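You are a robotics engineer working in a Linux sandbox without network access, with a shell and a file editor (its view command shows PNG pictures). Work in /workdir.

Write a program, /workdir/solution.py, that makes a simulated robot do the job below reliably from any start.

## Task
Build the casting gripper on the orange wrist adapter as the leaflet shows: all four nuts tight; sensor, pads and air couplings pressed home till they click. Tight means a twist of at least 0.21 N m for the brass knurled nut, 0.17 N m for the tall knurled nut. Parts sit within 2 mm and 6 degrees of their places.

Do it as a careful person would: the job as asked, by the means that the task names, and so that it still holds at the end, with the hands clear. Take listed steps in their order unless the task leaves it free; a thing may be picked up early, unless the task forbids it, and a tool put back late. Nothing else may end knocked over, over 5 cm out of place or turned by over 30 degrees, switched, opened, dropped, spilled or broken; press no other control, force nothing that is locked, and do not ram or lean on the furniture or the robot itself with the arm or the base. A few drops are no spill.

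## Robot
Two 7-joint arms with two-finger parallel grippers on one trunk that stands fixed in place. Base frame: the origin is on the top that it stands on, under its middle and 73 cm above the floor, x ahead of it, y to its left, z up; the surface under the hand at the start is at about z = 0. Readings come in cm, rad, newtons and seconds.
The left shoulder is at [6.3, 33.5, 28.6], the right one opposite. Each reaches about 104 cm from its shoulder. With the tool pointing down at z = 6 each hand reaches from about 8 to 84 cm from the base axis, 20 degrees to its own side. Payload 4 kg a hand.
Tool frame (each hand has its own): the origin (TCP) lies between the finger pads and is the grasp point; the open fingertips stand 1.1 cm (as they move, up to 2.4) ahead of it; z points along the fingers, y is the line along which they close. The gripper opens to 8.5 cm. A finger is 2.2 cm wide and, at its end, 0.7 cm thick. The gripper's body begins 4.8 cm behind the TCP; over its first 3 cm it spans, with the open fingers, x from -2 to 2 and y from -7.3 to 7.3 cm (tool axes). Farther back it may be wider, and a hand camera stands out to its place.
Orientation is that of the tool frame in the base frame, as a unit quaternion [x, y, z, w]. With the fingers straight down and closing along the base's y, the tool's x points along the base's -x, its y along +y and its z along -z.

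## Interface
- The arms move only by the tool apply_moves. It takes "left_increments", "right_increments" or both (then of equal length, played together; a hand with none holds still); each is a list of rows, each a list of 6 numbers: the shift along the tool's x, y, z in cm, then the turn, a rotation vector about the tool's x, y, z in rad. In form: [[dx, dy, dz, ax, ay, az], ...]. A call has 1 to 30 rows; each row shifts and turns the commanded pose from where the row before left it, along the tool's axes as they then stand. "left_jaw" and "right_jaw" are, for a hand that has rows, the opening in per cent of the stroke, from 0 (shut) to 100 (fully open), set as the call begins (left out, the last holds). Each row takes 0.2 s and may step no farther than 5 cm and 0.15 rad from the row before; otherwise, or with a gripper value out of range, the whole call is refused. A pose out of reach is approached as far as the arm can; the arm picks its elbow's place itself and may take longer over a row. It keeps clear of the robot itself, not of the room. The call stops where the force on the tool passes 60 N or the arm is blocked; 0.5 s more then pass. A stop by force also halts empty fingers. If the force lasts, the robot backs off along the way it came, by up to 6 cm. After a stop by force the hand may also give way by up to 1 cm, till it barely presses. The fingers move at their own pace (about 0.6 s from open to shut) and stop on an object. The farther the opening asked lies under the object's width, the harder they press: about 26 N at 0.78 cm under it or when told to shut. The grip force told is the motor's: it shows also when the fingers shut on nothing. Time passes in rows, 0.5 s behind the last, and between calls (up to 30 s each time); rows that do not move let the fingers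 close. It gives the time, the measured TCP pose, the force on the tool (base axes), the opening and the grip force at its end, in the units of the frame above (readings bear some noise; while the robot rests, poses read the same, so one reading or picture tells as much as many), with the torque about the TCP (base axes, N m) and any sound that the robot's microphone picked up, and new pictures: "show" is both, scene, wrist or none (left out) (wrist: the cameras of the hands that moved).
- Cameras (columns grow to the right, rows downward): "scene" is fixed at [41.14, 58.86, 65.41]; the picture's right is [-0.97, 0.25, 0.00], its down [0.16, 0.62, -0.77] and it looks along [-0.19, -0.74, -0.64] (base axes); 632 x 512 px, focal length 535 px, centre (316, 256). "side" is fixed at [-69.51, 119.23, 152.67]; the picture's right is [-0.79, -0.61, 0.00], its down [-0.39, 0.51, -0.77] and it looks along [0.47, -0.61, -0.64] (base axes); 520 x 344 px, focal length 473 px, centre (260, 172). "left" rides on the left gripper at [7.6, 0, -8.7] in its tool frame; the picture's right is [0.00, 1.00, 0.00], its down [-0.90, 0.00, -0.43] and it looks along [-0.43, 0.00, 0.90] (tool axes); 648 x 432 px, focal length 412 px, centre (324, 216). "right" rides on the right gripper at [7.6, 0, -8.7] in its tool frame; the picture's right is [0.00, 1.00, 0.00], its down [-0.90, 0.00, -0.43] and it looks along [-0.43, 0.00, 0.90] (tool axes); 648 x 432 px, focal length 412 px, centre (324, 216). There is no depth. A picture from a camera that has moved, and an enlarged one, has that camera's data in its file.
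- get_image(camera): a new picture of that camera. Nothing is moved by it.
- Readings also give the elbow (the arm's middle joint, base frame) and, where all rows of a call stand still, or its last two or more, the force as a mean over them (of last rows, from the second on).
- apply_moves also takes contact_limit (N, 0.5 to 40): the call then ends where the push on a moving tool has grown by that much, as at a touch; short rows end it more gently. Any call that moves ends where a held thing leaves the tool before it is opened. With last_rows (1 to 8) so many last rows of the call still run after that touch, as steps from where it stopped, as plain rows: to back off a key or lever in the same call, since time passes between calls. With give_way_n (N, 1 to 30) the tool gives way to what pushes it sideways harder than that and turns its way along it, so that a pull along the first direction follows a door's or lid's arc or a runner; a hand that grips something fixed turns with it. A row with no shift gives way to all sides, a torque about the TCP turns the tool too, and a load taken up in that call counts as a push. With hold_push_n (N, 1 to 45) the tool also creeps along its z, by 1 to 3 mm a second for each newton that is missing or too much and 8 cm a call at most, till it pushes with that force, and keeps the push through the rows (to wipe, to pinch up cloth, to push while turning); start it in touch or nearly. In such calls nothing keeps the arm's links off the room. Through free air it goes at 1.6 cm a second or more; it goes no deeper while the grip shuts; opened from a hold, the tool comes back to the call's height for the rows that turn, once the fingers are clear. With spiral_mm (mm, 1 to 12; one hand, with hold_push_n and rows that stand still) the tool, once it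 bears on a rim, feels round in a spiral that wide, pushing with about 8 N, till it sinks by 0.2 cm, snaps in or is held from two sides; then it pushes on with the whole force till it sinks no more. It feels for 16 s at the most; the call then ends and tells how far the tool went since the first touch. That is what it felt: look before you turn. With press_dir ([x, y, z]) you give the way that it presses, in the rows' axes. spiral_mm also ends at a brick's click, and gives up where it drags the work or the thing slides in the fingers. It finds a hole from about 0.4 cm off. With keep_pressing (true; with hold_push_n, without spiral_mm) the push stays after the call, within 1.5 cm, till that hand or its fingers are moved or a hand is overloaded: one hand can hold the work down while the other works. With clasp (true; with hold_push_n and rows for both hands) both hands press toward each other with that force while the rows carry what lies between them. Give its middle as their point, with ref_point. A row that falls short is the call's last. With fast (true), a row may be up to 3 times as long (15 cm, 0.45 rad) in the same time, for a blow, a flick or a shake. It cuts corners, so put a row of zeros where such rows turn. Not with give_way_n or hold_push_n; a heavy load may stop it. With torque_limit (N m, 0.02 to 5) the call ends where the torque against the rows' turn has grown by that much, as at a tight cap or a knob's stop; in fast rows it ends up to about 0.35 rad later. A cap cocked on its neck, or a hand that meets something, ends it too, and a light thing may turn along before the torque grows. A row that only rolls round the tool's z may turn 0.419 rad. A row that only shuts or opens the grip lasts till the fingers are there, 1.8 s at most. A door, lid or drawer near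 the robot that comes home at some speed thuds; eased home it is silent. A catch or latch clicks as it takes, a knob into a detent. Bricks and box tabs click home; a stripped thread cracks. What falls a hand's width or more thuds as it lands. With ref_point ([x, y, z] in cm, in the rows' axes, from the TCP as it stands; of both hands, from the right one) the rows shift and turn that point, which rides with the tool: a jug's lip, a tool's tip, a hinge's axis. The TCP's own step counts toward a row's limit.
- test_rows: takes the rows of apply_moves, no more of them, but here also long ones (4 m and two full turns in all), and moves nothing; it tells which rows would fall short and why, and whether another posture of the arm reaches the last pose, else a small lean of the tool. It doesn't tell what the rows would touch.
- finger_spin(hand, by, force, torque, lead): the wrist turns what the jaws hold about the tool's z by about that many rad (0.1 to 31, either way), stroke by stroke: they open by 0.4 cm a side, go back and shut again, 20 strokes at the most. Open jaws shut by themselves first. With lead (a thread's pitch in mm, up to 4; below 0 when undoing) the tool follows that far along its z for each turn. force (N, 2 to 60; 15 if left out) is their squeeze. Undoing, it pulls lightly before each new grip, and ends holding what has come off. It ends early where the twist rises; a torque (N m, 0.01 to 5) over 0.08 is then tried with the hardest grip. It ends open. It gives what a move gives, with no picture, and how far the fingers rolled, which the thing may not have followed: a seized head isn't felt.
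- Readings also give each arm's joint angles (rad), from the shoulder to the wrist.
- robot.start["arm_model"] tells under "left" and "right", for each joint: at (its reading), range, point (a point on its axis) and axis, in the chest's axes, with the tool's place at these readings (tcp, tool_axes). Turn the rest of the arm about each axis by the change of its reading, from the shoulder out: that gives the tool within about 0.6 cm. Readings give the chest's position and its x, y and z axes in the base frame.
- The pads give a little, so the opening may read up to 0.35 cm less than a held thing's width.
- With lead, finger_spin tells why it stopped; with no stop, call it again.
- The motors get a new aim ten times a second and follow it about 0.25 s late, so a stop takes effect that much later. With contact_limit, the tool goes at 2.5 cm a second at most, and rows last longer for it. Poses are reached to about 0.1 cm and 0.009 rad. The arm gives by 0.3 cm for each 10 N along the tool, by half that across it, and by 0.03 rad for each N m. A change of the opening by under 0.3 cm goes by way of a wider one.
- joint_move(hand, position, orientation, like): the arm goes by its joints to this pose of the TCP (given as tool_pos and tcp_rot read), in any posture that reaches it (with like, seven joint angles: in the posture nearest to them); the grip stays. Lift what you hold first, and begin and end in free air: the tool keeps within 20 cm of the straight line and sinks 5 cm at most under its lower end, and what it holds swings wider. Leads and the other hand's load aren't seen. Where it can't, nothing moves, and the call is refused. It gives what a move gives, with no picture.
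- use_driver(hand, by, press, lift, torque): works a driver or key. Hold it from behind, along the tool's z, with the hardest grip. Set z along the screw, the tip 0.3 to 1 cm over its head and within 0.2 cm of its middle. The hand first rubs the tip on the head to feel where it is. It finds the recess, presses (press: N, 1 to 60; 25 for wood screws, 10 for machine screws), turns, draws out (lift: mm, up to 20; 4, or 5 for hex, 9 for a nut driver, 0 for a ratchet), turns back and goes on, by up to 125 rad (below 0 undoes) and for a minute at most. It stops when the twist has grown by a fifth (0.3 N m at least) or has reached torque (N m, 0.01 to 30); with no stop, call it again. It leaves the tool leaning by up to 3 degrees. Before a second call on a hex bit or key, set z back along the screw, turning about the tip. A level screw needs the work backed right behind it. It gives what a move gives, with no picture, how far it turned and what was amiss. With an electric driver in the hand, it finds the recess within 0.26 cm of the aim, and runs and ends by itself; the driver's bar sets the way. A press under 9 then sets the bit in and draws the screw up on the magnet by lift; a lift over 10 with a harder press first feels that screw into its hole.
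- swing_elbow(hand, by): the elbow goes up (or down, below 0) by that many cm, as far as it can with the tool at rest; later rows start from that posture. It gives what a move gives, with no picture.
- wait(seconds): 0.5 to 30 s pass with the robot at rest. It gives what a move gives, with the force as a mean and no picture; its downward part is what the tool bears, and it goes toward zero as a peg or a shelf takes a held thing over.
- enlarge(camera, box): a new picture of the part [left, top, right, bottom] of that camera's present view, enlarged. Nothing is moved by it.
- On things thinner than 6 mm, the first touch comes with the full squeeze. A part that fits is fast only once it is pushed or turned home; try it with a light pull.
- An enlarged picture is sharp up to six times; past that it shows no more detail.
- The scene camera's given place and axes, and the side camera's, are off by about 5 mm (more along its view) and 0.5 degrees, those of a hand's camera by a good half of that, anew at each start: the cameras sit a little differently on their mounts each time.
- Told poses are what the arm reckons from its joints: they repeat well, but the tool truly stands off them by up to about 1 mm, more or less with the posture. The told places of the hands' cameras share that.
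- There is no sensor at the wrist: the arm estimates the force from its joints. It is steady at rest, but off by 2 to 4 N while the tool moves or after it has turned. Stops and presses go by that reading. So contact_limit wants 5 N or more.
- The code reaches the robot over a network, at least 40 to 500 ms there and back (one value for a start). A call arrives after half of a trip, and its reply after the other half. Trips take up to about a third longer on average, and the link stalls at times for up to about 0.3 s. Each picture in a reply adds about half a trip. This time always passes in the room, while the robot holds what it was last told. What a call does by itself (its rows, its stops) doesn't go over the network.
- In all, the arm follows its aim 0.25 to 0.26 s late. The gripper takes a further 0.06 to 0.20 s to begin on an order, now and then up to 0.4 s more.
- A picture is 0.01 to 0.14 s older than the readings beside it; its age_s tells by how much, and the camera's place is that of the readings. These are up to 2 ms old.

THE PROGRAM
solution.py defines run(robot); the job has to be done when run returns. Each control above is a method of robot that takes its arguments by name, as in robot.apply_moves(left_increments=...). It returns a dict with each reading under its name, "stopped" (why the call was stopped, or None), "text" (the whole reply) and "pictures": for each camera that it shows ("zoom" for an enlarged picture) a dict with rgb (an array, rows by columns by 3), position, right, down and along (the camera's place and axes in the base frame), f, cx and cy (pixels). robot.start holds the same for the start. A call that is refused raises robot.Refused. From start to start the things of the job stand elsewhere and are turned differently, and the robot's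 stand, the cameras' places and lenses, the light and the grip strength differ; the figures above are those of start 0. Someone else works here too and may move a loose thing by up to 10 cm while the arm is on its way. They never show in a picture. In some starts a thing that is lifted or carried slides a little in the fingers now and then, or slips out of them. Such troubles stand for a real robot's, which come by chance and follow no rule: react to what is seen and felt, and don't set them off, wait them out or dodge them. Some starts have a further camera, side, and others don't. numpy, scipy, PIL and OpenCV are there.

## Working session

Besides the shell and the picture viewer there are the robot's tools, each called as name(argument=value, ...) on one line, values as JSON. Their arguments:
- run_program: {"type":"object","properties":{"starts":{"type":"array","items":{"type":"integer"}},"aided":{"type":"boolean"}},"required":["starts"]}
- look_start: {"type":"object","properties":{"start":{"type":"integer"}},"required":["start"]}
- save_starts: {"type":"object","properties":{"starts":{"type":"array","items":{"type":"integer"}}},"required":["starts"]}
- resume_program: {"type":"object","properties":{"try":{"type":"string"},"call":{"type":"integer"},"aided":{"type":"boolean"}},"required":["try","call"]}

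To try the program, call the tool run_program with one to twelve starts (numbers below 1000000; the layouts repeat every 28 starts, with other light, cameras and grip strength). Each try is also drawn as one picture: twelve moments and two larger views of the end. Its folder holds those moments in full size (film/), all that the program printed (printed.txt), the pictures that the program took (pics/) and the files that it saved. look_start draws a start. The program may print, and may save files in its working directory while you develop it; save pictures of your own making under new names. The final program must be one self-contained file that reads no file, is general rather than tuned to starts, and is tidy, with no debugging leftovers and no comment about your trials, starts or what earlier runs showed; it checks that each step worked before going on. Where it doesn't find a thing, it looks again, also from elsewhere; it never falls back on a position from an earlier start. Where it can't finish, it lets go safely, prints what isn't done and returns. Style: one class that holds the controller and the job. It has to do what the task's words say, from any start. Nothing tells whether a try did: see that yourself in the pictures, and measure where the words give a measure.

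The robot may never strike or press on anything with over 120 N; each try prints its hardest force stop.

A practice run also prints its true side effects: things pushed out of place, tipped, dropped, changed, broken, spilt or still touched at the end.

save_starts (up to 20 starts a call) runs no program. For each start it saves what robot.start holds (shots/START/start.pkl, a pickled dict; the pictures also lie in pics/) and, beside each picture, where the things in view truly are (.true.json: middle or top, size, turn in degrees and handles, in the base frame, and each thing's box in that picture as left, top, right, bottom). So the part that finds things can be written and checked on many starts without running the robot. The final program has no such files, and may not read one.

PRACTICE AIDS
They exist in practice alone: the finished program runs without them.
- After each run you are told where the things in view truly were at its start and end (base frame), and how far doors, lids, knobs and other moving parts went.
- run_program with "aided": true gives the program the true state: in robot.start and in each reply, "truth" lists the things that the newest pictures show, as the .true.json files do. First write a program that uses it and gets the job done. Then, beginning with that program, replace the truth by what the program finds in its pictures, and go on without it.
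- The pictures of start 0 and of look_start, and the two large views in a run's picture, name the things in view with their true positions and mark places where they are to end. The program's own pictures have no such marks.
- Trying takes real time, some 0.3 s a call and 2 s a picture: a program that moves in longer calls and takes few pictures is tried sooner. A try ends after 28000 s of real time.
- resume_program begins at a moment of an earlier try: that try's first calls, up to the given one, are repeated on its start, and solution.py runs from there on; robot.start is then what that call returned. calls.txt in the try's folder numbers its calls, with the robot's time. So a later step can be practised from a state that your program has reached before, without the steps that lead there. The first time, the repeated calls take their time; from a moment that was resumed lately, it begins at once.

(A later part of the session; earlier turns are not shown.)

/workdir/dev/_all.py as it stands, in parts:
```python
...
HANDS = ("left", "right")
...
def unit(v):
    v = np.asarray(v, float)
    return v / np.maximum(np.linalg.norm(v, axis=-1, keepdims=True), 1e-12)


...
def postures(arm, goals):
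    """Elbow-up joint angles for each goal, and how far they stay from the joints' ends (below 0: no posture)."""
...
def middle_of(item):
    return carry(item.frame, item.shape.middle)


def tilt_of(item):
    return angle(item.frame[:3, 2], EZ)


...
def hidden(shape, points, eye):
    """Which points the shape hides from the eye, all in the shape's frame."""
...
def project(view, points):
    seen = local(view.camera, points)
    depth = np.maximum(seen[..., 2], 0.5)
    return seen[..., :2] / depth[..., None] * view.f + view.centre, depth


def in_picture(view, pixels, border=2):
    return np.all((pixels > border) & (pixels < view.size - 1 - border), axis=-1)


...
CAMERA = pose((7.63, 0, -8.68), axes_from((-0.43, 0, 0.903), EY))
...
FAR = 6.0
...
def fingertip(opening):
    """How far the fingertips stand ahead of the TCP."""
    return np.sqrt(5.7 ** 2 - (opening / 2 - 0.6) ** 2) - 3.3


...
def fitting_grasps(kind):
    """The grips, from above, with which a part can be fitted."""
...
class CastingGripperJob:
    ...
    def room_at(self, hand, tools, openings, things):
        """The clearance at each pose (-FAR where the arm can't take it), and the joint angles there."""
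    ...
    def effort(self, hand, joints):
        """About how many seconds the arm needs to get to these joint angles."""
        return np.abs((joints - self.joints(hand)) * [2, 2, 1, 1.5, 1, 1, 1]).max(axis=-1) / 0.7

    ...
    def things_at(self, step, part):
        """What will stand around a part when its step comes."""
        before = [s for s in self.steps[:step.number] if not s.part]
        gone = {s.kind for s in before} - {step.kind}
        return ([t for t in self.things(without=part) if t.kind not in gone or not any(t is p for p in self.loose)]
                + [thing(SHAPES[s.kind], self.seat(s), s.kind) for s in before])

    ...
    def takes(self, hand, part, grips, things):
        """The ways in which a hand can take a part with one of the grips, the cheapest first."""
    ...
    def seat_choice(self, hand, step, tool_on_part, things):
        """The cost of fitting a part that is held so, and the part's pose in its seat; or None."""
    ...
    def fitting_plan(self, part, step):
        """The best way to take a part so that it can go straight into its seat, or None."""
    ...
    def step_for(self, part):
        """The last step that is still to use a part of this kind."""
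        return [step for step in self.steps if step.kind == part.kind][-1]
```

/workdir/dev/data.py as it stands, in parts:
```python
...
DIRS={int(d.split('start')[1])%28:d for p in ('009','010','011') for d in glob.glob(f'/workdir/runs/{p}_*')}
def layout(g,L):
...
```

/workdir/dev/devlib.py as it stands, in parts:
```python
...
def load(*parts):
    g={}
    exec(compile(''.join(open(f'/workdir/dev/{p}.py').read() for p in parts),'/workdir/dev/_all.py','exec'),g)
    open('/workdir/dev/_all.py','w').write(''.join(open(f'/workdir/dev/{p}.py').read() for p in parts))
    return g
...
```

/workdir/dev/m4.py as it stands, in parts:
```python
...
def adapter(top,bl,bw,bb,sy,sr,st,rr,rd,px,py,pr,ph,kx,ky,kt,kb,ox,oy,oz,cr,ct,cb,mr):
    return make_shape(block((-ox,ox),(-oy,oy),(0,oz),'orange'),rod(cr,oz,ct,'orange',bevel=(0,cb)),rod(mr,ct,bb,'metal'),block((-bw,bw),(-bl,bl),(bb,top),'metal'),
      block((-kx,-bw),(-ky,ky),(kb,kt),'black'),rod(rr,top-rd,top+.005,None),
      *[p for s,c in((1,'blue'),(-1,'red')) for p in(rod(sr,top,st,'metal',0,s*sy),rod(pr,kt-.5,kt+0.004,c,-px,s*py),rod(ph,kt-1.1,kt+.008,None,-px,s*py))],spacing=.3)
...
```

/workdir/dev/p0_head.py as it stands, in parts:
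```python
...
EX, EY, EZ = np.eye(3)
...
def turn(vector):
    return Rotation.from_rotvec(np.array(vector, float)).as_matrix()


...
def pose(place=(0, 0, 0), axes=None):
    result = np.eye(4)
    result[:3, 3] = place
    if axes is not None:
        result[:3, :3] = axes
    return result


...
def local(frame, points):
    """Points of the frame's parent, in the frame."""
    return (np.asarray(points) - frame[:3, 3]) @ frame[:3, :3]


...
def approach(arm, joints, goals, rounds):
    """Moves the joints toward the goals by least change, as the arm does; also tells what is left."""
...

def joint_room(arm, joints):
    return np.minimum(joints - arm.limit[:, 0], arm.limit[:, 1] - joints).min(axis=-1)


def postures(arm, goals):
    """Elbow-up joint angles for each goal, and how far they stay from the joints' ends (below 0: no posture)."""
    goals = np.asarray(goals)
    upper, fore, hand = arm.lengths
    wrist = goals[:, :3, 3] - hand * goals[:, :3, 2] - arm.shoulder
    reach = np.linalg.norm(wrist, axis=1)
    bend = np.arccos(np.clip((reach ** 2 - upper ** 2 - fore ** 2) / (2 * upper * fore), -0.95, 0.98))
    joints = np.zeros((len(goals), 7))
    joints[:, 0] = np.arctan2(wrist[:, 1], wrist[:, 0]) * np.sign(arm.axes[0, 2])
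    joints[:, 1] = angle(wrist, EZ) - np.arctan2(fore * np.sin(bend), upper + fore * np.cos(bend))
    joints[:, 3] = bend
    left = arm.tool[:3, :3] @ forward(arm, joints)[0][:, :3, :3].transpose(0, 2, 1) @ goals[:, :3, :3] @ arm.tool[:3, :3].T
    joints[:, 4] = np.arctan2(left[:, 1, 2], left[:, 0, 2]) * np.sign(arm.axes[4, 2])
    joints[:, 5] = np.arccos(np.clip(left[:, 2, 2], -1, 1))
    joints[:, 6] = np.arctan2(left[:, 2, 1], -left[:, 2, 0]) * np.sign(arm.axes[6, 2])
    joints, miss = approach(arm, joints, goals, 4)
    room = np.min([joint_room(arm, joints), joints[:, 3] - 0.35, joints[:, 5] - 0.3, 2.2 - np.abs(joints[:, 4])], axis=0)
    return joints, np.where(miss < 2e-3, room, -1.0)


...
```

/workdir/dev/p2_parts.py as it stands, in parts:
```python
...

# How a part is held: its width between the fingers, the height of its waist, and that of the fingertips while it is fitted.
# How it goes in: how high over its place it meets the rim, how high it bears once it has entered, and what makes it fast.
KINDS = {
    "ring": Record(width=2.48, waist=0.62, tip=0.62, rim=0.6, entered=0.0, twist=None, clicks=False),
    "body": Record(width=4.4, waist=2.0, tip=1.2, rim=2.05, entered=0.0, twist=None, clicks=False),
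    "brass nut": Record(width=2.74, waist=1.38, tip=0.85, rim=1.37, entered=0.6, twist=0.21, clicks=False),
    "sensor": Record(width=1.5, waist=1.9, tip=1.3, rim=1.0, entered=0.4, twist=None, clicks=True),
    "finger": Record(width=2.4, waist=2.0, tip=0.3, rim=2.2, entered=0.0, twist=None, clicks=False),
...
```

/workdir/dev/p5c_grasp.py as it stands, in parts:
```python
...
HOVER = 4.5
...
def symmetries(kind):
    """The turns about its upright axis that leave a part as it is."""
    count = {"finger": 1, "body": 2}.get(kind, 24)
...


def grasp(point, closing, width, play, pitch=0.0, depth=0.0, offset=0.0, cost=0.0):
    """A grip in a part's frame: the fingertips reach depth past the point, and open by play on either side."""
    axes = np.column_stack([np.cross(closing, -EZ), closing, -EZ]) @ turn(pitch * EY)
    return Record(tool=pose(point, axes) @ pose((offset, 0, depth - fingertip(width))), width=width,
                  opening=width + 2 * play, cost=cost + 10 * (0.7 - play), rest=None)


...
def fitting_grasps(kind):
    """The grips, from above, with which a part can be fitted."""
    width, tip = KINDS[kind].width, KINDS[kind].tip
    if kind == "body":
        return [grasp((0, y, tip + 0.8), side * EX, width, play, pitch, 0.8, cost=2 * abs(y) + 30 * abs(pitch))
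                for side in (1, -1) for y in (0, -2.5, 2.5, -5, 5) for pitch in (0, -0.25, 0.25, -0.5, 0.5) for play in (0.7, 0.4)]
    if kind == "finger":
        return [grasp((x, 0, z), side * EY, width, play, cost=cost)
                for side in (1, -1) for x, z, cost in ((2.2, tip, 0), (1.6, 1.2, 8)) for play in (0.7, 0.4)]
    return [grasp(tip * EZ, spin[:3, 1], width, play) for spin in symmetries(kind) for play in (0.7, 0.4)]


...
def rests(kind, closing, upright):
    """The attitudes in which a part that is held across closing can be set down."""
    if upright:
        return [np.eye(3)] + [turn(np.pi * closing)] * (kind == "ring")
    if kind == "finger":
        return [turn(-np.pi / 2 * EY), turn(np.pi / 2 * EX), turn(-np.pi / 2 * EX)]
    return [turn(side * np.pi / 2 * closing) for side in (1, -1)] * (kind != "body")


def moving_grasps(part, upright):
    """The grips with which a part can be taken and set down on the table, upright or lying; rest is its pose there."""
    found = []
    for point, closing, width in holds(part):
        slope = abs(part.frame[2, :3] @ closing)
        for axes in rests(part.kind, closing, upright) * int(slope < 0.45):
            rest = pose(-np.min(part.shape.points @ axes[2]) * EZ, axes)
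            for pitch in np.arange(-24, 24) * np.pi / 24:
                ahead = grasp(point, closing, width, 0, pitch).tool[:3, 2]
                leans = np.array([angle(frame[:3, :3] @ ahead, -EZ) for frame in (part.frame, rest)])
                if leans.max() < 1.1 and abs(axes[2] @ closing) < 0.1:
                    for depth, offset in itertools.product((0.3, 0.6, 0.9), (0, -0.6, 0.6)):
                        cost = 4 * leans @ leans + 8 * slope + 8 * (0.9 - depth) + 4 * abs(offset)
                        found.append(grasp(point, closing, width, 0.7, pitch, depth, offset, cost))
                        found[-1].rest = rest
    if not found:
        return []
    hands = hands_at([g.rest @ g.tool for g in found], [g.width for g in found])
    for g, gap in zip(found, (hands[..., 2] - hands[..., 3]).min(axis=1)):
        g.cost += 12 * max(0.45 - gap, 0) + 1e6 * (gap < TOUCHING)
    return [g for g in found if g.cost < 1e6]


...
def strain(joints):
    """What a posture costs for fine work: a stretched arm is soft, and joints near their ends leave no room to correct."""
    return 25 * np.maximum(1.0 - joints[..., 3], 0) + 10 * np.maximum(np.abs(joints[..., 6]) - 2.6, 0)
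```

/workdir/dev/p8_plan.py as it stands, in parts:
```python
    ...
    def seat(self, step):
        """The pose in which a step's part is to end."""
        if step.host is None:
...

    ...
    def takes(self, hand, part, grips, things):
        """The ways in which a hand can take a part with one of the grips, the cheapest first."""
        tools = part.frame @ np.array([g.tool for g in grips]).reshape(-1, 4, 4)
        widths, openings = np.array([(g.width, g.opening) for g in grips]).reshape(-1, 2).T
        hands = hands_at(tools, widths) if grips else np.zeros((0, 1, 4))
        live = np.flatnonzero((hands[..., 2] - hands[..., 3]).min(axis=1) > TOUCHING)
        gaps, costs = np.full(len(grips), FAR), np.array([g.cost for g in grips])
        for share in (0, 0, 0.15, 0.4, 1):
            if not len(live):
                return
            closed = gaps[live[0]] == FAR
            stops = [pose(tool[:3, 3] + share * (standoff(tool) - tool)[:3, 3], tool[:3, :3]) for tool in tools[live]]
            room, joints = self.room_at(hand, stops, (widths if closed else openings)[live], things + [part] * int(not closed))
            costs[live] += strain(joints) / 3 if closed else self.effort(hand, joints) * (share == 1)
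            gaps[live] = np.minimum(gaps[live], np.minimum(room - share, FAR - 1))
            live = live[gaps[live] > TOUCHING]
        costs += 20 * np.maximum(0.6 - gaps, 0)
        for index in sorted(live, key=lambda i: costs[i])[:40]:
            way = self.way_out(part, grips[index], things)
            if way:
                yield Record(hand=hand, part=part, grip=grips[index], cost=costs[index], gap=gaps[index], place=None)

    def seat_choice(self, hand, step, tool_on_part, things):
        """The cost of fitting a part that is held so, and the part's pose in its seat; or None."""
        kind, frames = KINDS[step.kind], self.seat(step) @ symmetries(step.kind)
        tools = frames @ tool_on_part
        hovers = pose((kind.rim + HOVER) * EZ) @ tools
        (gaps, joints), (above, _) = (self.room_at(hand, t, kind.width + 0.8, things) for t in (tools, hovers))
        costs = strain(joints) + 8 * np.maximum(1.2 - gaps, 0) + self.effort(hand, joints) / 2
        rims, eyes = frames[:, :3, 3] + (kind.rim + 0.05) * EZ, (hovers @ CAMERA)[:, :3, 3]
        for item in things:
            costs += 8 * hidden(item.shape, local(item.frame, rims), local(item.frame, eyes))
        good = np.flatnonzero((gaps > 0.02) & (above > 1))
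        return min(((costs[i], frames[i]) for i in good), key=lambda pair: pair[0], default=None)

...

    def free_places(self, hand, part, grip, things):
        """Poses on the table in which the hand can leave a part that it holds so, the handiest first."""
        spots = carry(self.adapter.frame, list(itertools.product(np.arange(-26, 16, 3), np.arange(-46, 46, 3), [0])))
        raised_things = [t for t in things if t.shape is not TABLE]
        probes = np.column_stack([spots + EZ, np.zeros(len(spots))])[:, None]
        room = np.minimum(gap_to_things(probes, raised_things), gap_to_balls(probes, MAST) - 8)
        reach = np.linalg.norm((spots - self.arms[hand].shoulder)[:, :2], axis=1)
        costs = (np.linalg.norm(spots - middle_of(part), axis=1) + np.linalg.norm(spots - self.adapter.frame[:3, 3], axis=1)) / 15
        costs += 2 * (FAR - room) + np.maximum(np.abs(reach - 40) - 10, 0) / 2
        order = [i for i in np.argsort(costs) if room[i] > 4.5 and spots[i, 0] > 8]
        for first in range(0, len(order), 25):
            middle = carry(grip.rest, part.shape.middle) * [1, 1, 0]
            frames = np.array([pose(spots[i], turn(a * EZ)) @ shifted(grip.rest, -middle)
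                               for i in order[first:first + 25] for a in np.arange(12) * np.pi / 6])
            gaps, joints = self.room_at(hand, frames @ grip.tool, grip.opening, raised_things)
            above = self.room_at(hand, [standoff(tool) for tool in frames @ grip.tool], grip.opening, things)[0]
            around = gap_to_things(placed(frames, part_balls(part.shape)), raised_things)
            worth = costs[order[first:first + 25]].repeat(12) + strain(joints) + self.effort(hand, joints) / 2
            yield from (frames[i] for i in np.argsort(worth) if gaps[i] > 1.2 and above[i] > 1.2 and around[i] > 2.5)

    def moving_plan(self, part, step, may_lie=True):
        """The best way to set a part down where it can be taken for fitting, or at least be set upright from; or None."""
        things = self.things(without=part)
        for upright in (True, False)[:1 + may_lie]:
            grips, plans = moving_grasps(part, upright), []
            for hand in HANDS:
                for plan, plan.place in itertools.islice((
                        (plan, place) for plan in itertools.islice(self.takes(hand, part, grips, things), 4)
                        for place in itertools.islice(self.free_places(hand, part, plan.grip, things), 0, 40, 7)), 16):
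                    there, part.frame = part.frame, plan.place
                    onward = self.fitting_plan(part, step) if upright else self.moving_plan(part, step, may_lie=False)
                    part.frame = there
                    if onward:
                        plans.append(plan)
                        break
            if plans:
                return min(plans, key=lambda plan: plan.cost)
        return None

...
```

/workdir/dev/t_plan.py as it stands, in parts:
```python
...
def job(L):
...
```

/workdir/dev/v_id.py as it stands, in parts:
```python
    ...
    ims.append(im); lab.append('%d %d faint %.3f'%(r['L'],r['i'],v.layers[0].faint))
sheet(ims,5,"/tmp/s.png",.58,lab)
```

```bash
cd /workdir/dev; time python3 t_plan.py 2>&1 | tail -30; python3 - <<'E'
import pickle
from data import *
print([(L,pickle.load(open(DIRS[L]+'/log.pkl','rb'))['adapter'][:2,3].round().tolist()) for L in range(28)])
E
```

```text
0 (11s) EARLY | finger:r c21 g0.16 L0 T0->T0 L0 | body:r c29 g0.32 L14 | brass nut:r c5 g0.58 L15 T0->T0 L15 | brass nut:r c16 g0.47 L34 T89->T90 L30 | brass nut:r c13 g0.58 L37 T90->T0 L52 | sensor:r c6 g0.63 L38 T0->T0 L38 | finger:r c4 g0.54 L8 T1->T0 L8 | tall nut:r c2 g0.55 L8 T0->T0 L8
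1 (6s) EARLY | tall nut:r c19 g0.43 L23 T79->T0 L60 | body:l c6 g0.54 L15 T0->T0 L15 | finger:r c5 g0.54 L13 T24->T0 L38 | pad:l c6 g0.68 L9 T91->T90 L7 | pad:r c31 g0.10 L60 T90->T0 L30
2 (24s) EARLY | pad:r c17 g0.47 L23 T0->T0 L23 | body:r c8 g0.54 L23 T0->T0 L23 | brass nut:r c5 g0.57 L15 T0->T0 L15 | sensor:l c3 g0.56 L22 T0->T0 L23 | tall nut:r c3 g0.55 L15 T0->T0 L15 | pad:r c14 g0.50 L15 T0->T0 L15 | red coupling:r c14 g0.68 L38 T0->T90 L52 8s | red coupling:r c17 g0.48 L38 T90->T0 L52
3 (9s) EARLY | tall nut:r c12 g0.54 L15 T0->T0 L15 | EARLY | finger:l c6 g0.54 L5 T10->T0 L8 | NO-EARLY pad | finger:r c4 g0.54 L15 T0->T0 L15 | tall nut:r c4 g0.59 L30 T0->T0 L30 | FAIL pad [29.7 -8.3  1.1] T0
4 (8s) EARLY | finger:r c10 g0.28 L1 T90->T90 L0 | body:l c50 g0.17 L29 | finger:l c26 g0.23 L30 T90->T0 L60 | pad:r c13 g0.50 L15 T0->T0 L15 | blue coupling:r c4 g0.58 L30 T0->T0 L30
5 (17s) EARLY | pad:r c12 g0.45 L8 T0->T0 L8 | EARLY | pad:r c8 g0.51 L0 T0->T0 L0 | ring:r c22 g0.20 L30 T0->T0 L30 | sensor:r c4 g0.55 L15 T0->T0 L15 4s | tall nut:r c15 g0.53 L40 T85->T0 L45 | blue coupling:r c3 g0.55 L15 T0->T0 L15 4s
6 (91s) EARLY | finger:r c4 g0.54 L23 T0->T0 L23 | ring:r c24 g0.23 L23 T0->T0 L23 | sensor:r c7 g0.56 L23 T0->T0 L23 4s | finger:r c7 g0.54 L7 T0->T0 L8 | pad:r c29 g0.11 L29 T89->T0 L60 | FAIL blue coupling [13.5 -0.4  1.7] T0 | red coupling:r c8 g0.58 L30 T0->T0 L30
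7 (96s) NO-EARLY blue coupling | EARLY | pad:r c15 g0.34 L0 T0->T0 L0 | ring:l c16 g0.20 L0 T0->T0 L0 | brass nut:r c5 g0.60 L8 T0->T0 L8 4s | brass nut:r c12 g0.59 L38 T0->T90 L53 6s | brass nut:r c13 g0.58 L38 T90->T0 L52 | sensor:l c3 g0.54 L8 T0->T0 L8 | finger:r c13 g0.43 L15 T90->T90 L0 | finger:r c14 g0.50 L30 T90->T0 L60 | FAIL blue coupling [ 42.3 -24.7   1.7] T0
8 (12s) EARLY | finger:l c5 g0.54 L18 T18->T0 L0 | EARLY | finger:r c3 g0.54 L7 T0->T0 L8 | brass nut:r c4 g0.66 L2 T95->T90 L8 | brass nut:r c9 g0.67 L30 T0->T0 L30 | brass nut:r c13 g0.58 L37 T90->T0 L52 | tall nut:l c3 g0.55 L15 T0->T0 L15 | blue coupling:r c10 g0.60 L1 T89->T90 L0 | blue coupling:l c17 g0.48 L37 T90->T0 L52
9 (13s) EARLY | finger:r c5 g0.54 L12 T8->T0 L8 | ring:l c20 g0.23 L22 T0->T0 L23 | body:l c8 g0.54 L23 T0->T0 L23 | brass nut:r c10 g0.48 L38 T0->T0 L38 | sensor:l c3 g0.54 L8 T0->T0 L8 | pad:l c11 g0.44 L8 T0->T0 L8 | pad:l c17 g0.43 L38 T0->T0 L38 | blue coupling:r c6 g0.62 L38 T0->T0 L38
10 (7s) EARLY | finger:l c7 g0.54 L21 T14->T0 L15 | ring:r c22 g0.23 L22 T0->T0 L23 | body:l c28 g0.12 L0 | tall nut:r c3 g0.55 L15 T0->T0 L15 | red coupling:l c6 g0.62 L38 T0->T0 L38
11 (6s) sensor:l c3 g0.55 L15 T0->T0 L15 | pad:l c11 g0.50 L15 T0->T0 L15 | pad:r c12 g0.50 L15 T0->T0 L15
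12 (16s) EARLY | finger:r c17 g0.11 L8 T0->T0 L8 | EARLY | blue coupling:l c4 g0.56 L23 T0->T0 L23 | body:r c7 g0.53 L23 T0->T0 L23 | brass nut:r c5 g0.58 L15 T0->T0 L15 | tall nut:r c3 g0.55 L8 T0->T0 L8 | pad:r c14 g0.47 L23 T0->T0 L23 | red coupling:l c4 g0.54 L8 T0->T0 L8 4s
13 (15s) EARLY | brass nut:r c13 g0.25 L15 T0->T0 L15 | EARLY | tall nut:r c4 g0.55 L15 T0->T0 L15 | ring:l c6 g0.54 L8 T89->T90 L8 | ring:r c27 g0.24 L30 T90->T180 L60 | brass nut:r c5 g0.58 L15 T0->T0 L15 | tall nut:r c4 g0.59 L30 T0->T0 L30 | pad:r c14 g0.44 L8 T0->T0 L8
14 (13s) NO-EARLY finger | brass nut:r c14 g0.35 L21 T90->T90 L15 | brass nut:r c15 g0.58 L38 T90->T0 L52 | finger:r c3 g0.54 L8 T0->T0 L8 | FAIL finger [ 44.4 -11.3   1.7] T90 | tall nut:r c4 g0.59 L30 T0->T0 L30 | tall nut:r c6 g0.63 L38 T0->T0 L38 | FAIL pad [40.7 18.1  1.1] T91 | blue coupling:l c6 g0.62 L38 T0->T0 L38
15 (25s) EARLY | blue coupling:l c3 g0.55 L15 T0->T0 L15 | EARLY | pad:l c20 g0.30 L30 T180->T90 L60 | EARLY | finger:r c3 g0.54 L4 T4->T0 L0 | ring:r c19 g0.19 L8 T0->T0 L8 | body:l c6 g0.54 L30 T0->T0 L30 | body:r c28 g0.51 L29 | brass nut:r c4 g0.60 L8 T0->T0 L8 | sensor:r c4 g0.54 L8 T0->T0 L8 | tall nut:r c12 g0.59 L34 T79->T0 L45 | pad:r c27 g0.10 L30 T90->T0 L60 5s | FAIL pad [ 14.7 -21.1   1.1] T86 | red coupling:r c6 g0.62 L38 T0->T0 L38
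16 (90s) NO-EARLY blue coupling | EARLY | sensor:l c7 g0.59 L15 T0->T0 L15 | EARLY | pad:l c12 g0.47 L22 T0->T0 L23 | EARLY | brass nut:r c30 g0.15 L60 T180->T90 L30 | body:r c35 g0.51 L29 | brass nut:r c14 g0.67 L30 T90->T0 L60 | finger:r c3 g0.54 L7 T0->T0 L8 | pad:l c8 g0.54 L0 T0->T0 L0 | FAIL blue coupling [ 38.9 -31.6   1.7] T0 | red coupling:l c3 g0.55 L15 T0->T0 L15
17 (10s) EARLY | tall nut:r c5 g0.61 L15 T0->T0 L15 | body:r c6 g0.54 L38 T0->T0 L38 | brass nut:r c4 g0.60 L8 T0->T0 L8 | finger:r c3 g0.54 L8 T0->T0 L8 | pad:r c16 g0.45 L30 T0->T0 L30
18 (29s) EARLY | finger:r c8 g0.52 L8 T1->T0 L8 | EARLY | pad:r c11 g0.50 L15 T0->T0 L15 | EARLY | finger:r c3 g0.54 L3 T3->T0 L0 | EARLY | brass nut:r c4 g0.60 L8 T0->T0 L8 | ring:l c20 g0.23 L23 T0->T0 L23 | tall nut:r c31 g0.15 L53 T180->T90 L38 | tall nut:r c13 g0.59 L38 T90->T0 L52 | pad:l c8 g0.54 L0 T0->T0 L0 | FAIL blue coupling [  6.9 -45.8   1.7] T0
19 (11s) EARLY | pad:r c12 g0.44 L8 T0->T0 L8 | brass nut:r c12 g0.57 L36 T88->T0 L52 | tall nut:r c12 g0.54 L35 T80->T0 L45 | FAIL tall nut [ 47.2 -74.7   1. ] T82 | pad:l c9 g0.54 L0 T0->T0 L0 | blue coupling:l c3 g0.56 L22 T0->T0 L22 | red coupling:l c11 g0.68 L38 T0->T0 L38
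20 (16s) EARLY | sensor:r c3 g0.55 L15 T0->T0 L15 | EARLY | brass nut:r c6 g0.60 L8 T0->T0 L8 | ring:r c17 g0.27 L8 T0->T0 L8 | finger:r c9 g0.54 L15 T90->T90 L15 | finger:r c16 g0.50 L30 T90->T0 L60 | tall nut:r c4 g0.55 L15 T0->T0 L15 | pad:r c12 g0.50 L15 T0->T0 L15 | blue coupling:r c4 g0.55 L15 T0->T0 L15 | red coupling:r c8 g0.58 L38 T0->T0 L38
21 (3s) brass nut:r c9 g0.67 L30 T0->T0 L30 | brass nut:r c18 g0.37 L20 T54->T0 L37
22 (16s) NO-EARLY pad | EARLY | red coupling:l c6 g0.54 L15 T0->T0 L15 | sensor:l c5 g0.53 L22 T0->T0 L23 | finger:r c14 g0.51 L30 T0->T90 L60 | finger:r c15 g0.50 L30 T90->T0 L60 | FAIL pad [ 35.3 -12.9   1.2] T91 | FAIL pad [ 26.  -31.2   1.1] T0
23 (17s) EARLY | tall nut:r c12 g0.62 L27 T80->T0 L52 | EARLY | finger:r c3 g0.54 L8 T0->T0 L8 | body:l c5 g0.54 L30 T0->T0 L30 | body:r c26 g0.54 L29 | sensor:r c11 g0.60 L8 T0->T0 L8 | pad:l c22 g0.41 L45 T0->T0 L45 5s | pad:r c25 g0.15 L30 T0->T90 L60 | pad:r c27 g0.10 L60 T90->T0 L30
24 (14s) NO-EARLY pad | NO-EARLY tall nut | ring:r c24 g0.20 L30 T0->T0 L30 | body:r c37 g0.25 L29 | brass nut:l c8 g0.50 L23 T0->T0 L23 | finger:r c5 g0.54 L22 T0->T0 L22 | FAIL tall nut [25.5 -9.9  2.7] T0 | FAIL pad [25.6  6.9  1.1] T0 | blue coupling:l c18 g0.37 L38 T0->T0 L38 | red coupling:l c3 g0.55 L15 T0->T0 L15
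25 (13s) EARLY | pad:r c15 g0.18 L8 T0->T0 L8 | EARLY | finger:r c5 g0.54 L7 T0->T0 L8 | ring:l c17 g0.27 L8 T0->T0 L8 | sensor:l c6 g0.63 L38 T0->T0 L38 | finger:l c6 g0.54 L10 T73->T90 L7 | finger:r c15 g0.50 L30 T90->T0 L60 | pad:l c10 g0.66 L15 T127->T90 L30 | pad:l c27 g0.10 L30 T90->T0 L60
26 (8s) EARLY | sensor:l c10 g0.64 L30 T0->T0 L30 | EARLY | finger:r c4 g0.54 L7 T7->T0 L0 | ring:r c19 g0.27 L8 T0->T0 L8 | brass nut:l c19 g0.10 L0 | blue coupling:l c2 g0.54 L8 T0->T0 L8
27 (205s) NO-EARLY red coupling | EARLY | tall nut:r c4 g0.55 L8 T0->T0 L8 | EARLY | finger:r c4 g0.54 L5 T3->T0 L8 | body:r c36 g0.37 L29 | brass nut:r c8 g0.50 L23 T0->T0 L23 | brass nut:r c15 g0.57 L14 T55->T0 L60 | pad:l c10 g0.54 L0 T0->T0 L0 | blue coupling:l c3 g0.54 L8 T0->T0 L8 | FAIL red coupling [ 46.5 -33.4   1.7] T0
[(0, [36.0, -18.0]), (1, [36.0, -28.0]), (2, [36.0, -48.0]), (3, [36.0, -18.0]), (4, [31.0, 7.0]), (5, [36.0, -58.0]), (6, [36.0, -38.0]), (7, [36.0, -38.0]), (8, [36.0, -18.0]), (9, [31.0, 17.0]), (10, [31.0, -3.0]), (11, [31.0, 7.0]), (12, [36.0, -28.0]), (13, [36.0, -28.0]), (14, [36.0, -18.0]), (15, [36.0, -53.0]), (16, [31.0, -48.0]), (17, [36.0, -28.0]), (18, [31.0, -48.0]), (19, [36.0, -48.0]), (20, [36.0, -58.0]), (21, [36.0, -18.0]), (22, [36.0, -48.0]), (23, [36.0, -53.0]), (24, [31.0, -3.0]), (25, [31.0, 7.0]), (26, [31.0, 7.0]), (27, [36.0, -33.0])]
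real	8m22.514s
user	13m4.019s
sys	0m8.507s
```

```bash
cd /workdir/dev; cat > /tmp/b.py <<'E'
import sys; sys.path.insert(0,'/workdir/dev')
from t_plan import *
np.set_printoptions(precision=2,suppress=True,linewidth=200)
for L,kind in ((11,'sensor'),(0,'tall nut'),(12,'pad'),(20,'ring')):
    J=job(L)
    for p in J.loose:
        if p.kind!=kind: continue
        s=J.step_for(p); things=J.things_at(s,p); print(L,kind,middle_of(p),'plan',J.fitting_plan(p,s) is not None)
        G=fitting_grasps(kind)[::4]
        for h in HANDS:
            T=p.frame@np.array([x.tool for x in G]); gp,q=J.room_at(h,T,G[0].opening,things+[p]); print('  ',h,gp,'\n      room',postures(J.arms[h],T)[1],q[0],'seat',J.seat_choice(h,s,G[0].tool,things) is not None,len(list(J.takes(h,p,G,things))))
E
python3 /tmp/b.py
```

```text
11 sensor [21.4 44.8  1.4] plan False
   left [-6. -6. -6. -6. -6. -6. -6. -6. -6. -6. -6. -6.] 
      room [-0.29 -0.29 -0.29 -0.29 -0.29 -0.29 -0.29 -0.29 -0.29 -0.29 -0.29 -0.29] [-0.66  0.47 -0.    2.66  0.    0.01  1.93] seat True 0
   right [-6. -6. -6. -6. -6. -6. -6. -6. -6. -6. -6. -6.] 
      room [-1. -1. -1. -1. -1. -1. -1. -1. -1. -1. -1. -1.] [ 1.39  1.41  0.03  0.2  -0.03  1.53 -2.63] seat True 0
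0 tall nut [ 30.1 -46.7   3.4] plan False
   left [-6. -6. -6. -6. -6. -6. -6. -6. -6. -6. -6. -6.] 
      room [-1. -1. -1. -1. -1. -1. -1. -1. -1. -1. -1. -1.] [ 1.33  1.38  0.06  0.2  -0.05  1.56 -1.59] seat True 0
   right [-6. -6. -6. -6. -6. -6. -6. -6. -6. -6. -6. -6.] 
      room [0.05 0.05 0.05 0.05 0.05 0.05 0.05 0.05 0.05 0.05 0.05 0.05] [-0.52  0.41 -0.    2.38  0.    0.35  0.91] seat True 0
0 tall nut [ 35.6 -47.6   3.4] plan True
   left [-6. -6. -6. -6. -6. -6. -6. -6. -6. -6. -6. -6.] 
      room [-1. -1. -1. -1. -1. -1. -1. -1. -1. -1. -1. -1.] [ 1.31  1.38  0.07  0.2  -0.06  1.56  2.28] seat True 0
   right [0.69 0.69 0.69 0.69 0.69 0.69 0.69 0.69 0.69 0.69 0.69 0.69] 
      room [0.13 0.15 0.15 0.15 0.15 0.15 0.15 0.15 0.15 0.15 0.15 0.15] [-0.46  0.48 -0.    2.22  0.    0.45 -2.92] seat True 12
12 pad [ 17.7 -20.1   1.1] plan False
   left [ 0.02  0.5   0.5   0.5   0.5   0.5   0.5   0.5  -6.    0.5   0.5   0.5 ] 
      room [ 0.49  0.49  0.49  0.49  0.49  0.49  0.49  0.39 -0.04  0.48  0.49  0.49] [ 1.35  0.87 -0.    1.49  0.    0.79  1.  ] seat False 7
   right [-6. -6. -6. -6. -6. -6. -6. -6. -6. -6. -6. -6.] 
      room [-0.94 -0.94 -0.94 -0.94 -0.94 -0.94 -0.94 -0.94 -0.94 -0.94 -0.94 -0.94] [ 0.83  0.53  0.    2.73  3.14  0.12 -0.05] seat True 0
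12 pad [32.3 -7.8  2.6] plan True
   left [0.5 0.5 0.5 0.5 0.5 0.5 0.5 0.5 0.5 0.5 0.5 0.5] 
      room [0.39 0.39 0.39 0.39 0.39 0.39 0.39 0.26 0.09 0.39 0.39 0.39] [ 1.    0.75 -0.    1.71  0.    0.69  0.87] seat False 12
   right [ 0.5  0.5  0.5  0.5  0.5  0.5  0.5  0.5  0.5  0.5  0.5 -6. ] 
      room [ 0.14  0.14  0.14  0.14  0.14  0.14  0.14  0.14  0.14  0.14  0.14 -0.08] [ 0.76  0.58 -0.    2.12  0.    0.44 -2.63] seat True 11
20 ring [ 36.9 -25.    2.1] plan False
   left [ 0.7  0.7  0.7  0.7  0.7  0.7 -6.   0.7  0.7  0.7  0.7  0.7] 
      room [ 0.57  0.57  0.57  0.57  0.57  0.37 -0.02  0.5   0.57  0.57  0.57  0.57] [ 1.08  1.08 -0.    0.92  0.    1.14 -0.07] seat False 11
   right [-6. -6. -6. -6. -6. -6. -6. -6. -6. -6. -6. -6.] 
      room [0.05 0.05 0.05 0.05 0.05 0.05 0.05 0.05 0.05 0.05 0.05 0.05] [ 0.25  0.53 -0.    2.27  0.    0.35 -1.26] seat True 0
```

```bash
cd /workdir/dev; python3 - <<'E'
s=open('p0_head.py').read()
s=s.replace('''    joints, miss = approach(arm, joints, goals, 4)
    room = np.min([joint_room(arm, joints), joints[:, 3] - 0.35, joints[:, 5] - 0.3, 2.2 - np.abs(joints[:, 4])], axis=0)
''','''    mirrored = np.abs(joints[:, 4]) > np.where(joints[:, 5] < 0.7, np.pi / 2, 2.2)
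    roll = joints[:, 4] - np.pi * np.sign(joints[:, 4]) * mirrored
    roll = np.clip(roll, -3 * joints[:, 5], 3 * joints[:, 5])
    joints[:, 6] = (joints[:, 6] + joints[:, 4] - roll + np.pi) % (2 * np.pi) - np.pi
    joints[:, 4], joints[:, 5] = roll, np.where(mirrored, -joints[:, 5], joints[:, 5])
    joints, miss = approach(arm, joints, goals, 4)
    room = np.minimum(joint_room(arm, joints), joints[:, 3] - 0.35)
''')
s=s.replace('''def joint_room(arm, joints):
    return np.minimum(joints - arm.limit[:, 0], arm.limit[:, 1] - joints).min(axis=-1)
''','''def joint_room(arm, joints):
    """How far the joints stay from their ends; the elbow's angle, which the pose alone decides, needs less room."""
    return (np.minimum(joints - arm.limit[:, 0], arm.limit[:, 1] - joints) * [1, 1, 1, 3, 1, 1, 1]).min(axis=-1)
''')
open('p0_head.py','w').write(s)

s=open('p5c_grasp.py').read()
s=s.replace('''    return [grasp(tip * EZ, spin[:3, 1], width, play) for spin in symmetries(kind) for play in (0.7, 0.4)]
''','''    grips = [grasp((tip + 1.1 * abs(pitch)) * EZ, EY, width, play, pitch, cost=60 * abs(pitch))
             for pitch in (0, -0.12, 0.12) for play in (0.7, 0.4)]
    return [Record(**{**vars(grip), "tool": spin @ grip.tool}) for grip in grips for spin in symmetries(kind)]
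''')
s=s.replace('''    return Record(tool=pose(point, axes) @ pose((offset, 0, depth - fingertip(width))), width=width,
                  opening=width + 2 * play, cost=cost + 10 * (0.7 - play), rest=None)
''','''    tool = pose(point, axes) @ pose((offset, 0, depth - fingertip(width)))
    return Record(tool=tool, unturned=tool, width=width, opening=width + 2 * play, cost=cost + 10 * (0.7 - play), rest=None)
''')
s=s.replace('''    if upright:
        return [np.eye(3)] + [turn(np.pi * closing)] * (kind == "ring")
''','''    if upright:
        slants = {0, -KINDS[kind].rocks, KINDS[kind].rocks}
        return [turn((slant + over) * closing) for slant in slants for over in (0, np.pi)[:1 + (kind == "ring")]]
''')
s=s.replace('''                        cost = 4 * leans @ leans + 8 * slope + 8 * (0.9 - depth) + 4 * abs(offset)
''','''                        cost = 5 * leans @ leans + 8 * slope + 8 * (0.9 - depth) + 4 * abs(offset) + 18 * slant
''')
s=s.replace('''            for pitch in np.arange(-24, 24) * np.pi / 24:
''','''            slant = np.arccos(min(abs(axes[2, 2]), 1)) * upright
            for pitch in np.arange(-24, 24) * np.pi / 24:
''')
s=s.replace('''    return 25 * np.maximum(1.0 - joints[..., 3], 0) + 10 * np.maximum(np.abs(joints[..., 6]) - 2.6, 0)
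''','''    elbow, roll = joints[..., 3], np.abs(joints[..., 6])
    return 25 * np.maximum(1.0 - elbow, 0) + 40 * np.maximum(elbow - 2.4, 0) + 10 * np.maximum(roll - 2.6, 0)
''')
open('p5c_grasp.py','w').write(s)

s=open('p2_parts.py').read()
for k,r in (("ring",.3),("body",0.0),("brass nut",.13),("sensor",0.0),("finger",.13),("tall nut",0.0),("pad",.26),("blue coupling",0.0),("red coupling",0.0)):
    import re
    s=re.sub(r'(    "%s": Record\(width=[\d.]+, waist=[\d.]+, tip=[\d.]+,)'%k, r'\1 rocks=%s,'%r, s)
s=s.replace('''# How a part is held: its width between the fingers, the height of its waist, and that of the fingertips while it is fitted.
''','''# How a part is held: its width between the fingers, the height of its waist, that of the fingertips while it is fitted,
# and the slant from which it surely rocks back upright.
''')
open('p2_parts.py','w').write(s)

s=open('p8_plan.py').read()
a=s.index('    def seat_choice('); b=s.index('    def free_places(')
s=s[:a]+'''    def seat_choices(self, hand, step, grips, things):
        """For each pose of the tool on a part, the cost of fitting it so (inf where it can't be), and its pose in the seat."""
        kind, frames = KINDS[step.kind], self.seat(step) @ symmetries(step.kind)
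        tools = (frames @ np.array(grips)[:, None]).reshape(-1, 4, 4)
        hovers = pose((kind.rim + HOVER) * EZ) @ tools
        (gaps, joints), (above, _) = (self.room_at(hand, t, kind.width + 0.8, things) for t in (tools, hovers))
        costs = strain(joints) + 8 * np.maximum(1.2 - gaps, 0) + self.effort(hand, joints) / 2
        rims, eyes = np.tile(frames[0, :3, 3] + (kind.rim + 0.05) * EZ, (len(tools), 1)), (hovers @ CAMERA)[:, :3, 3]
        costs += 8 * np.any([hidden(t.shape, local(t.frame, rims), local(t.frame, eyes)) for t in things], axis=0)
        costs = np.where((gaps > 0.02) & (above > 1), costs, np.inf).reshape(len(grips), -1)
        return costs.min(axis=1), frames[costs.argmin(axis=1)]

    def fitting_grips(self, hand, step, things):
        """The grips with which a hand can fit a step's part, with the cost of that added."""
        grips = fitting_grasps(step.kind)
        distinct = {grip.unturned.tobytes(): grip.unturned for grip in grips}
        costs = dict(zip(distinct, self.seat_choices(hand, step, list(distinct.values()), things)[0]))
        grips = [Record(**{**vars(grip), "cost": grip.cost + costs[grip.unturned.tobytes()]}) for grip in grips]
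        return [grip for grip in grips if grip.cost < np.inf]

    def fitting_plan(self, part, step, grips=None):
        """The best way to take a part so that it can go straight into its seat, or None."""
        things = self.things_at(step, part)
        if part.kind == "ring" and part.frame[2, 2] < 0:
            part.frame = part.frame @ pose(2 * part.shape.middle, turn(np.pi * EX))
        plans = [next(self.takes(hand, part, grips[hand] if grips else self.fitting_grips(hand, step, things), things), None)
                 for hand in HANDS if tilt_of(part) < 0.55]
        return min(filter(None, plans), key=lambda plan: plan.cost, default=None)

'''+s[b:]
s=s.replace('''        things = self.things(without=part)
        for upright in (True, False)[:1 + may_lie]:
''','''        things = self.things(without=part)
        fitting = {hand: self.fitting_grips(hand, step, self.things_at(step, part)) for hand in HANDS}
        for upright in (True, False)[:1 + may_lie] if any(fitting.values()) else ():
''').replace("onward = self.fitting_plan(part, step) if upright","onward = self.fitting_plan(part, step, fitting) if upright")
s=s.replace('''            room, joints = self.room_at(hand, stops, (widths if closed else openings)[live], things + [part] * int(not closed))
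            costs[live] += strain(joints) / 3 if closed else self.effort(hand, joints) * (share == 1)
            gaps[live] = np.minimum(gaps[live], np.minimum(room - share, FAR - 1))
''','''            room, joints = self.room_at(hand, stops, (widths if closed else openings)[live], things + [part] * int(not closed))
            costs[live] += strain(joints) / 3 if closed else self.effort(hand, joints) * (share == 1) / 2
            gaps[live] = np.minimum(gaps[live], np.minimum(room - share ** 2, FAR - 1))
''')
open('p8_plan.py','w').write(s)
E
time timeout 560 python3 t_plan.py 2>&1 | tail -30
```

```text
0 (9s) EARLY | finger:r c16 g0.19 L7 T0->T7 L0 | body:l c25 g0.32 L14 | brass nut:r c11 g0.58 L38 T89->T90 L38 | brass nut:r c14 g0.67 L30 T90->T0 L60 | sensor:l c5 g0.68 L30 T0->T0 L30
1 (7s) EARLY | tall nut:r c20 g0.40 L30 T79->T0 L52 | body:l c4 g0.54 L23 T0->T0 L23 | finger:r c2 g0.67 L2 T24->T0 L23 | pad:l c22 g0.49 L24 T91->T15 L53 | pad:l c24 g0.63 L8
2 (7s) EARLY | pad:l c12 g0.47 L23 T0->T0 L23 | body:r c34 g0.22 L29 | sensor:l c2 g0.67 L8 T0->T0 L8 | pad:r c23 g0.38 L7
3 (16s) EARLY | tall nut:r c10 g0.54 L15 T0->T0 L15 | EARLY | finger:l c4 g0.67 L5 T10->T0 L8 | NO-EARLY pad | finger:r c2 g0.67 L15 T0->T0 L15 | tall nut:r c4 g0.69 L23 T0->T0 L23 | FAIL pad [29.7 -8.3  1.1] T0
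4 (11s) EARLY | finger:r c9 g0.42 L1 T90->T90 L0 | body:l c41 g0.17 L29 | finger:l c17 g0.50 L30 T90->T0 L60 | pad:r c12 g0.50 L15 T0->T0 L15 | blue coupling:r c2 g0.68 L15 T0->T0 L15
5 (7s) EARLY | pad:r c11 g0.45 L8 T0->T0 L8 | ring:l c21 g0.23 L23 T0->T0 L23 | tall nut:r c14 g0.53 L40 T85->T0 L45
6 (11s) EARLY | finger:r c3 g0.62 L23 T0->T0 L22 | ring:l c19 g0.23 L23 T0->T0 L23 | sensor:l c1 g0.67 L8 T0->T0 L8 | pad:l c22 g0.49 L22 T89->T15 L53 | red coupling:l c2 g0.67 L8 T0->T0 L8
7 (9s) EARLY | pad:r c10 g0.52 L8 T0->T0 L8 | ring:r c28 g0.11 L7 | brass nut:l c5 g0.67 L8 T0->T0 L8 4s | finger:r c11 g0.48 L15 T90->T90 L0 | finger:r c14 g0.60 L22 T90->T7 L60
8 (12s) EARLY | finger:l c3 g0.67 L18 T18->T0 L0 | EARLY | finger:r c1 g0.67 L7 T0->T0 L8 | brass nut:r c8 g0.50 L23 T0->T0 L23 | brass nut:r c16 g0.62 L28 T95->T7 L60 | blue coupling:r c7 g0.60 L1 T89->T90 L0 | blue coupling:r c19 g0.48 L37 T90->T0 L52
9 (14s) EARLY | finger:r c2 g0.62 L8 T8->T0 L0 | ring:l c19 g0.25 L15 T0->T0 L15 | body:r c4 g0.56 L23 T0->T0 L23 | brass nut:r c10 g0.48 L38 T0->T0 L38 5s | pad:l c15 g0.45 L30 T0->T0 L30
10 (11s) EARLY | finger:l c4 g0.65 L21 T14->T0 L15 | ring:r c20 g0.23 L22 T0->T0 L23 | tall nut:r c2 g0.68 L15 T0->T0 L15 | red coupling:l c6 g0.69 L38 T0->T0 L38
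11 (4s) sensor:l c2 g0.68 L15 T0->T0 L15
12 (7s) EARLY | finger:r c8 g0.44 L0 T0->T0 L0 | EARLY | blue coupling:l c3 g0.56 L23 T0->T0 L23 | body:l c4 g0.67 L30 T0->T0 L30 | pad:l c26 g0.43 L7
13 (14s) EARLY | brass nut:r c10 g0.57 L8 T0->T0 L8 | EARLY | tall nut:l c2 g0.67 L8 T0->T0 L8 | ring:l c27 g0.40 L53 T89->T163 L20 | brass nut:r c5 g0.58 L15 T0->T0 L15 | tall nut:r c4 g0.69 L30 T0->T0 L30
14 (14s) NO-EARLY finger | brass nut:r c9 g0.68 L23 T90->T90 L22 | brass nut:r c24 g0.27 L27 T90->T7 L60 | FAIL finger [ 44.4 -11.3   1.7] T90 | tall nut:r c4 g0.69 L30 T0->T0 L30 4s | tall nut:l c5 g0.69 L30 T0->T0 L30 | pad:l c21 g0.49 L23 T91->T15 L53 | blue coupling:l c6 g0.69 L38 T0->T0 L38
15 (13s) EARLY | blue coupling:l c1 g0.68 L15 T0->T0 L15 | EARLY | pad:l c19 g0.37 L53 T180->T90 L38 | EARLY | finger:r c1 g0.67 L4 T4->T0 L0 | body:r c4 g0.57 L30 T0->T0 L30 | tall nut:r c11 g0.59 L34 T79->T0 L45 | pad:l c20 g0.55 L11 T86->T15 L60 | pad:r c22 g0.49 L23 T90->T15 L53 | red coupling:l c5 g0.69 L30 T0->T0 L30
16 (13s) EARLY | sensor:l c4 g0.60 L30 T0->T0 L30 | EARLY | pad:l c12 g0.47 L22 T0->T0 L23 | EARLY | brass nut:r c28 g0.15 L60 T180->T90 L30 | body:r c24 g0.67 L29 | brass nut:r c14 g0.67 L30 T90->T0 L60 | finger:r c1 g0.60 L7 T0->T0 L8 | red coupling:l c1 g0.67 L0 T0->T0 L0
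17 (5s) body:r c5 g0.66 L30 T0->T0 L30 | pad:l c33 g0.21 L7
18 (7s) EARLY | finger:r c6 g0.52 L8 T1->T0 L8 | EARLY | finger:r c1 g0.67 L6 T3->T0 L8 | tall nut:r c29 g0.15 L53 T180->T90 L38 | tall nut:r c13 g0.59 L30 T90->T0 L60 | blue coupling:r c4 g0.69 L30 T0->T0 L30
19 (10s) brass nut:r c12 g0.57 L36 T88->T0 L52 | tall nut:r c12 g0.54 L35 T80->T0 L45 | FAIL tall nut [ 47.2 -74.7   1. ] T82 | pad:l c8 g0.54 L0 T0->T0 L0 | blue coupling:l c2 g0.69 L23 T0->T0 L23 | red coupling:l c7 g0.61 L30 T0->T0 L30
20 (8s) finger:r c7 g0.58 L15 T90->T90 L15 | finger:r c15 g0.60 L22 T90->T7 L60 | pad:l c7 g0.54 L0 T0->T0 L0 | red coupling:r c8 g0.58 L38 T0->T0 L38
21 (8s) brass nut:r c9 g0.67 L30 T0->T0 L30 | brass nut:r c18 g0.37 L20 T54->T0 L38
22 (9s) EARLY | pad:l c10 g0.52 L8 T0->T0 L8 | EARLY | red coupling:l c4 g0.64 L15 T0->T0 L15 | sensor:r c28 g0.15 L7 | finger:r c2 g0.67 L8 T0->T0 L8 | pad:r c23 g0.38 L7 | pad:l c23 g0.49 L16 T91->T15 L60
23 (5s) EARLY | tall nut:r c12 g0.62 L27 T80->T0 L52 | body:l c4 g0.67 L30 T0->T0 L30 | pad:r c14 g0.47 L23 T0->T0 L23
24 (25s) NO-EARLY pad | NO-EARLY tall nut | ring:r c22 g0.20 L30 T0->T0 L30 | body:r c36 g0.25 L29 | brass nut:l c7 g0.50 L23 T0->T0 L23 5s | finger:r c3 g0.62 L22 T0->T0 L22 | FAIL tall nut [25.5 -9.9  2.7] T0 | FAIL pad [25.6  6.9  1.1] T0 | blue coupling:r c11 g0.50 L30 T0->T0 L30
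25 (17s) EARLY | pad:r c15 g0.18 L8 T0->T0 L8 | EARLY | finger:r c3 g0.67 L0 T0->T0 L0 | sensor:r c5 g0.68 L30 T0->T0 L30 | finger:r c4 g0.56 L10 T73->T90 L7 | finger:r c15 g0.60 L22 T90->T7 L60 | pad:l c8 g0.69 L15 T127->T90 L22 | pad:l c22 g0.50 L22 T90->T15 L53
26 (9s) EARLY | sensor:l c9 g0.57 L22 T0->T0 L23 | EARLY | finger:r c2 g0.67 L7 T7->T0 L0 | brass nut:r c14 g0.10 L0
27 (11s) EARLY | tall nut:r c2 g0.67 L0 T0->T0 L0 | body:r c35 g0.37 L29 | brass nut:r c5 g0.58 L15 T0->T0 L15 | brass nut:r c14 g0.65 L5 T55->T7 L53 | pad:r c31 g0.11 L7
real	2m32.156s
user	4m42.116s
sys	0m8.421s
```

```bash
cd /workdir/dev; cat > /tmp/b.py <<'E'
import sys; sys.path.insert(0,'/workdir/dev')
from t_plan import *
ims=[]
for L,xy in ((3,(29.7,-8.3)),(14,(44.4,-11.3)),(19,(47.2,-74.7)),(24,(25.5,-9.9)),(24,(25.6,6.9)),(26,None)):
    D=layout(g,L)
    if xy is None: xy=[t['centre'][:2] for t in D.parts if t['kind']=='brass nut'][0]
    P=np.array([*xy,1.5]); v=max(D.survey,key=lambda v:in_picture(v,project(v,P)[0],60)*(-(unit(P-v.camera[:3,3]))[2]))
    c,d=project(v,P); r=int(13*v.f/d); im=cv2.warpAffine(v.rgb,np.array([[1,0,r-c[0]],[0,1,r-c[1]]],float),(2*r,2*r)); im=cv2.resize(im,(420,420),interpolation=cv2.INTER_CUBIC)
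    cv2.circle(im,(210,210),30,(0,255,0),1); cv2.putText(im,'L%d'%L,(5,20),0,.7,(255,255,0),2); ims.append(im)
    print(L,D.adapter[:2,3],[(t['kind'],t['centre'],t['yaw'],t['tilt']) for t in D.parts if np.linalg.norm(np.subtract(t['centre'][:2],xy))<(15 if t['kind']=='body' else 7)])
cv2.imwrite('/tmp/s.png',np.vstack([np.hstack(ims[:3]),np.hstack(ims[3:])])[...,::-1])
E
python3 /tmp/b.py
```

```text
3 [ 35.745 -17.99 ] [('ring', [29.4, -2.9, 0.6], -70.0, 0), ('pad', [29.7, -8.3, 1.1], -57.0, 0)]
14 [ 35.79  -18.057] [('finger', [44.4, -11.3, 1.8], -173.0, 90)]
19 [ 35.754 -47.984] [('tall nut', [47.3, -74.8, 1.0], -173.0, 80)]
24 [30.789 -2.86 ] [('body', [17.8, -2.9, 3.2], -88.0, 0), ('tall nut', [25.5, -9.9, 2.7], 164.0, 0)]
24 [30.789 -2.86 ] [('body', [17.8, -2.9, 3.2], -88.0, 0), ('pad', [25.6, 6.9, 1.1], -166.0, 0)]
26 [30.827  6.988] [('brass nut', [44.0, -22.7, 1.0], -147.0, 0)]
```

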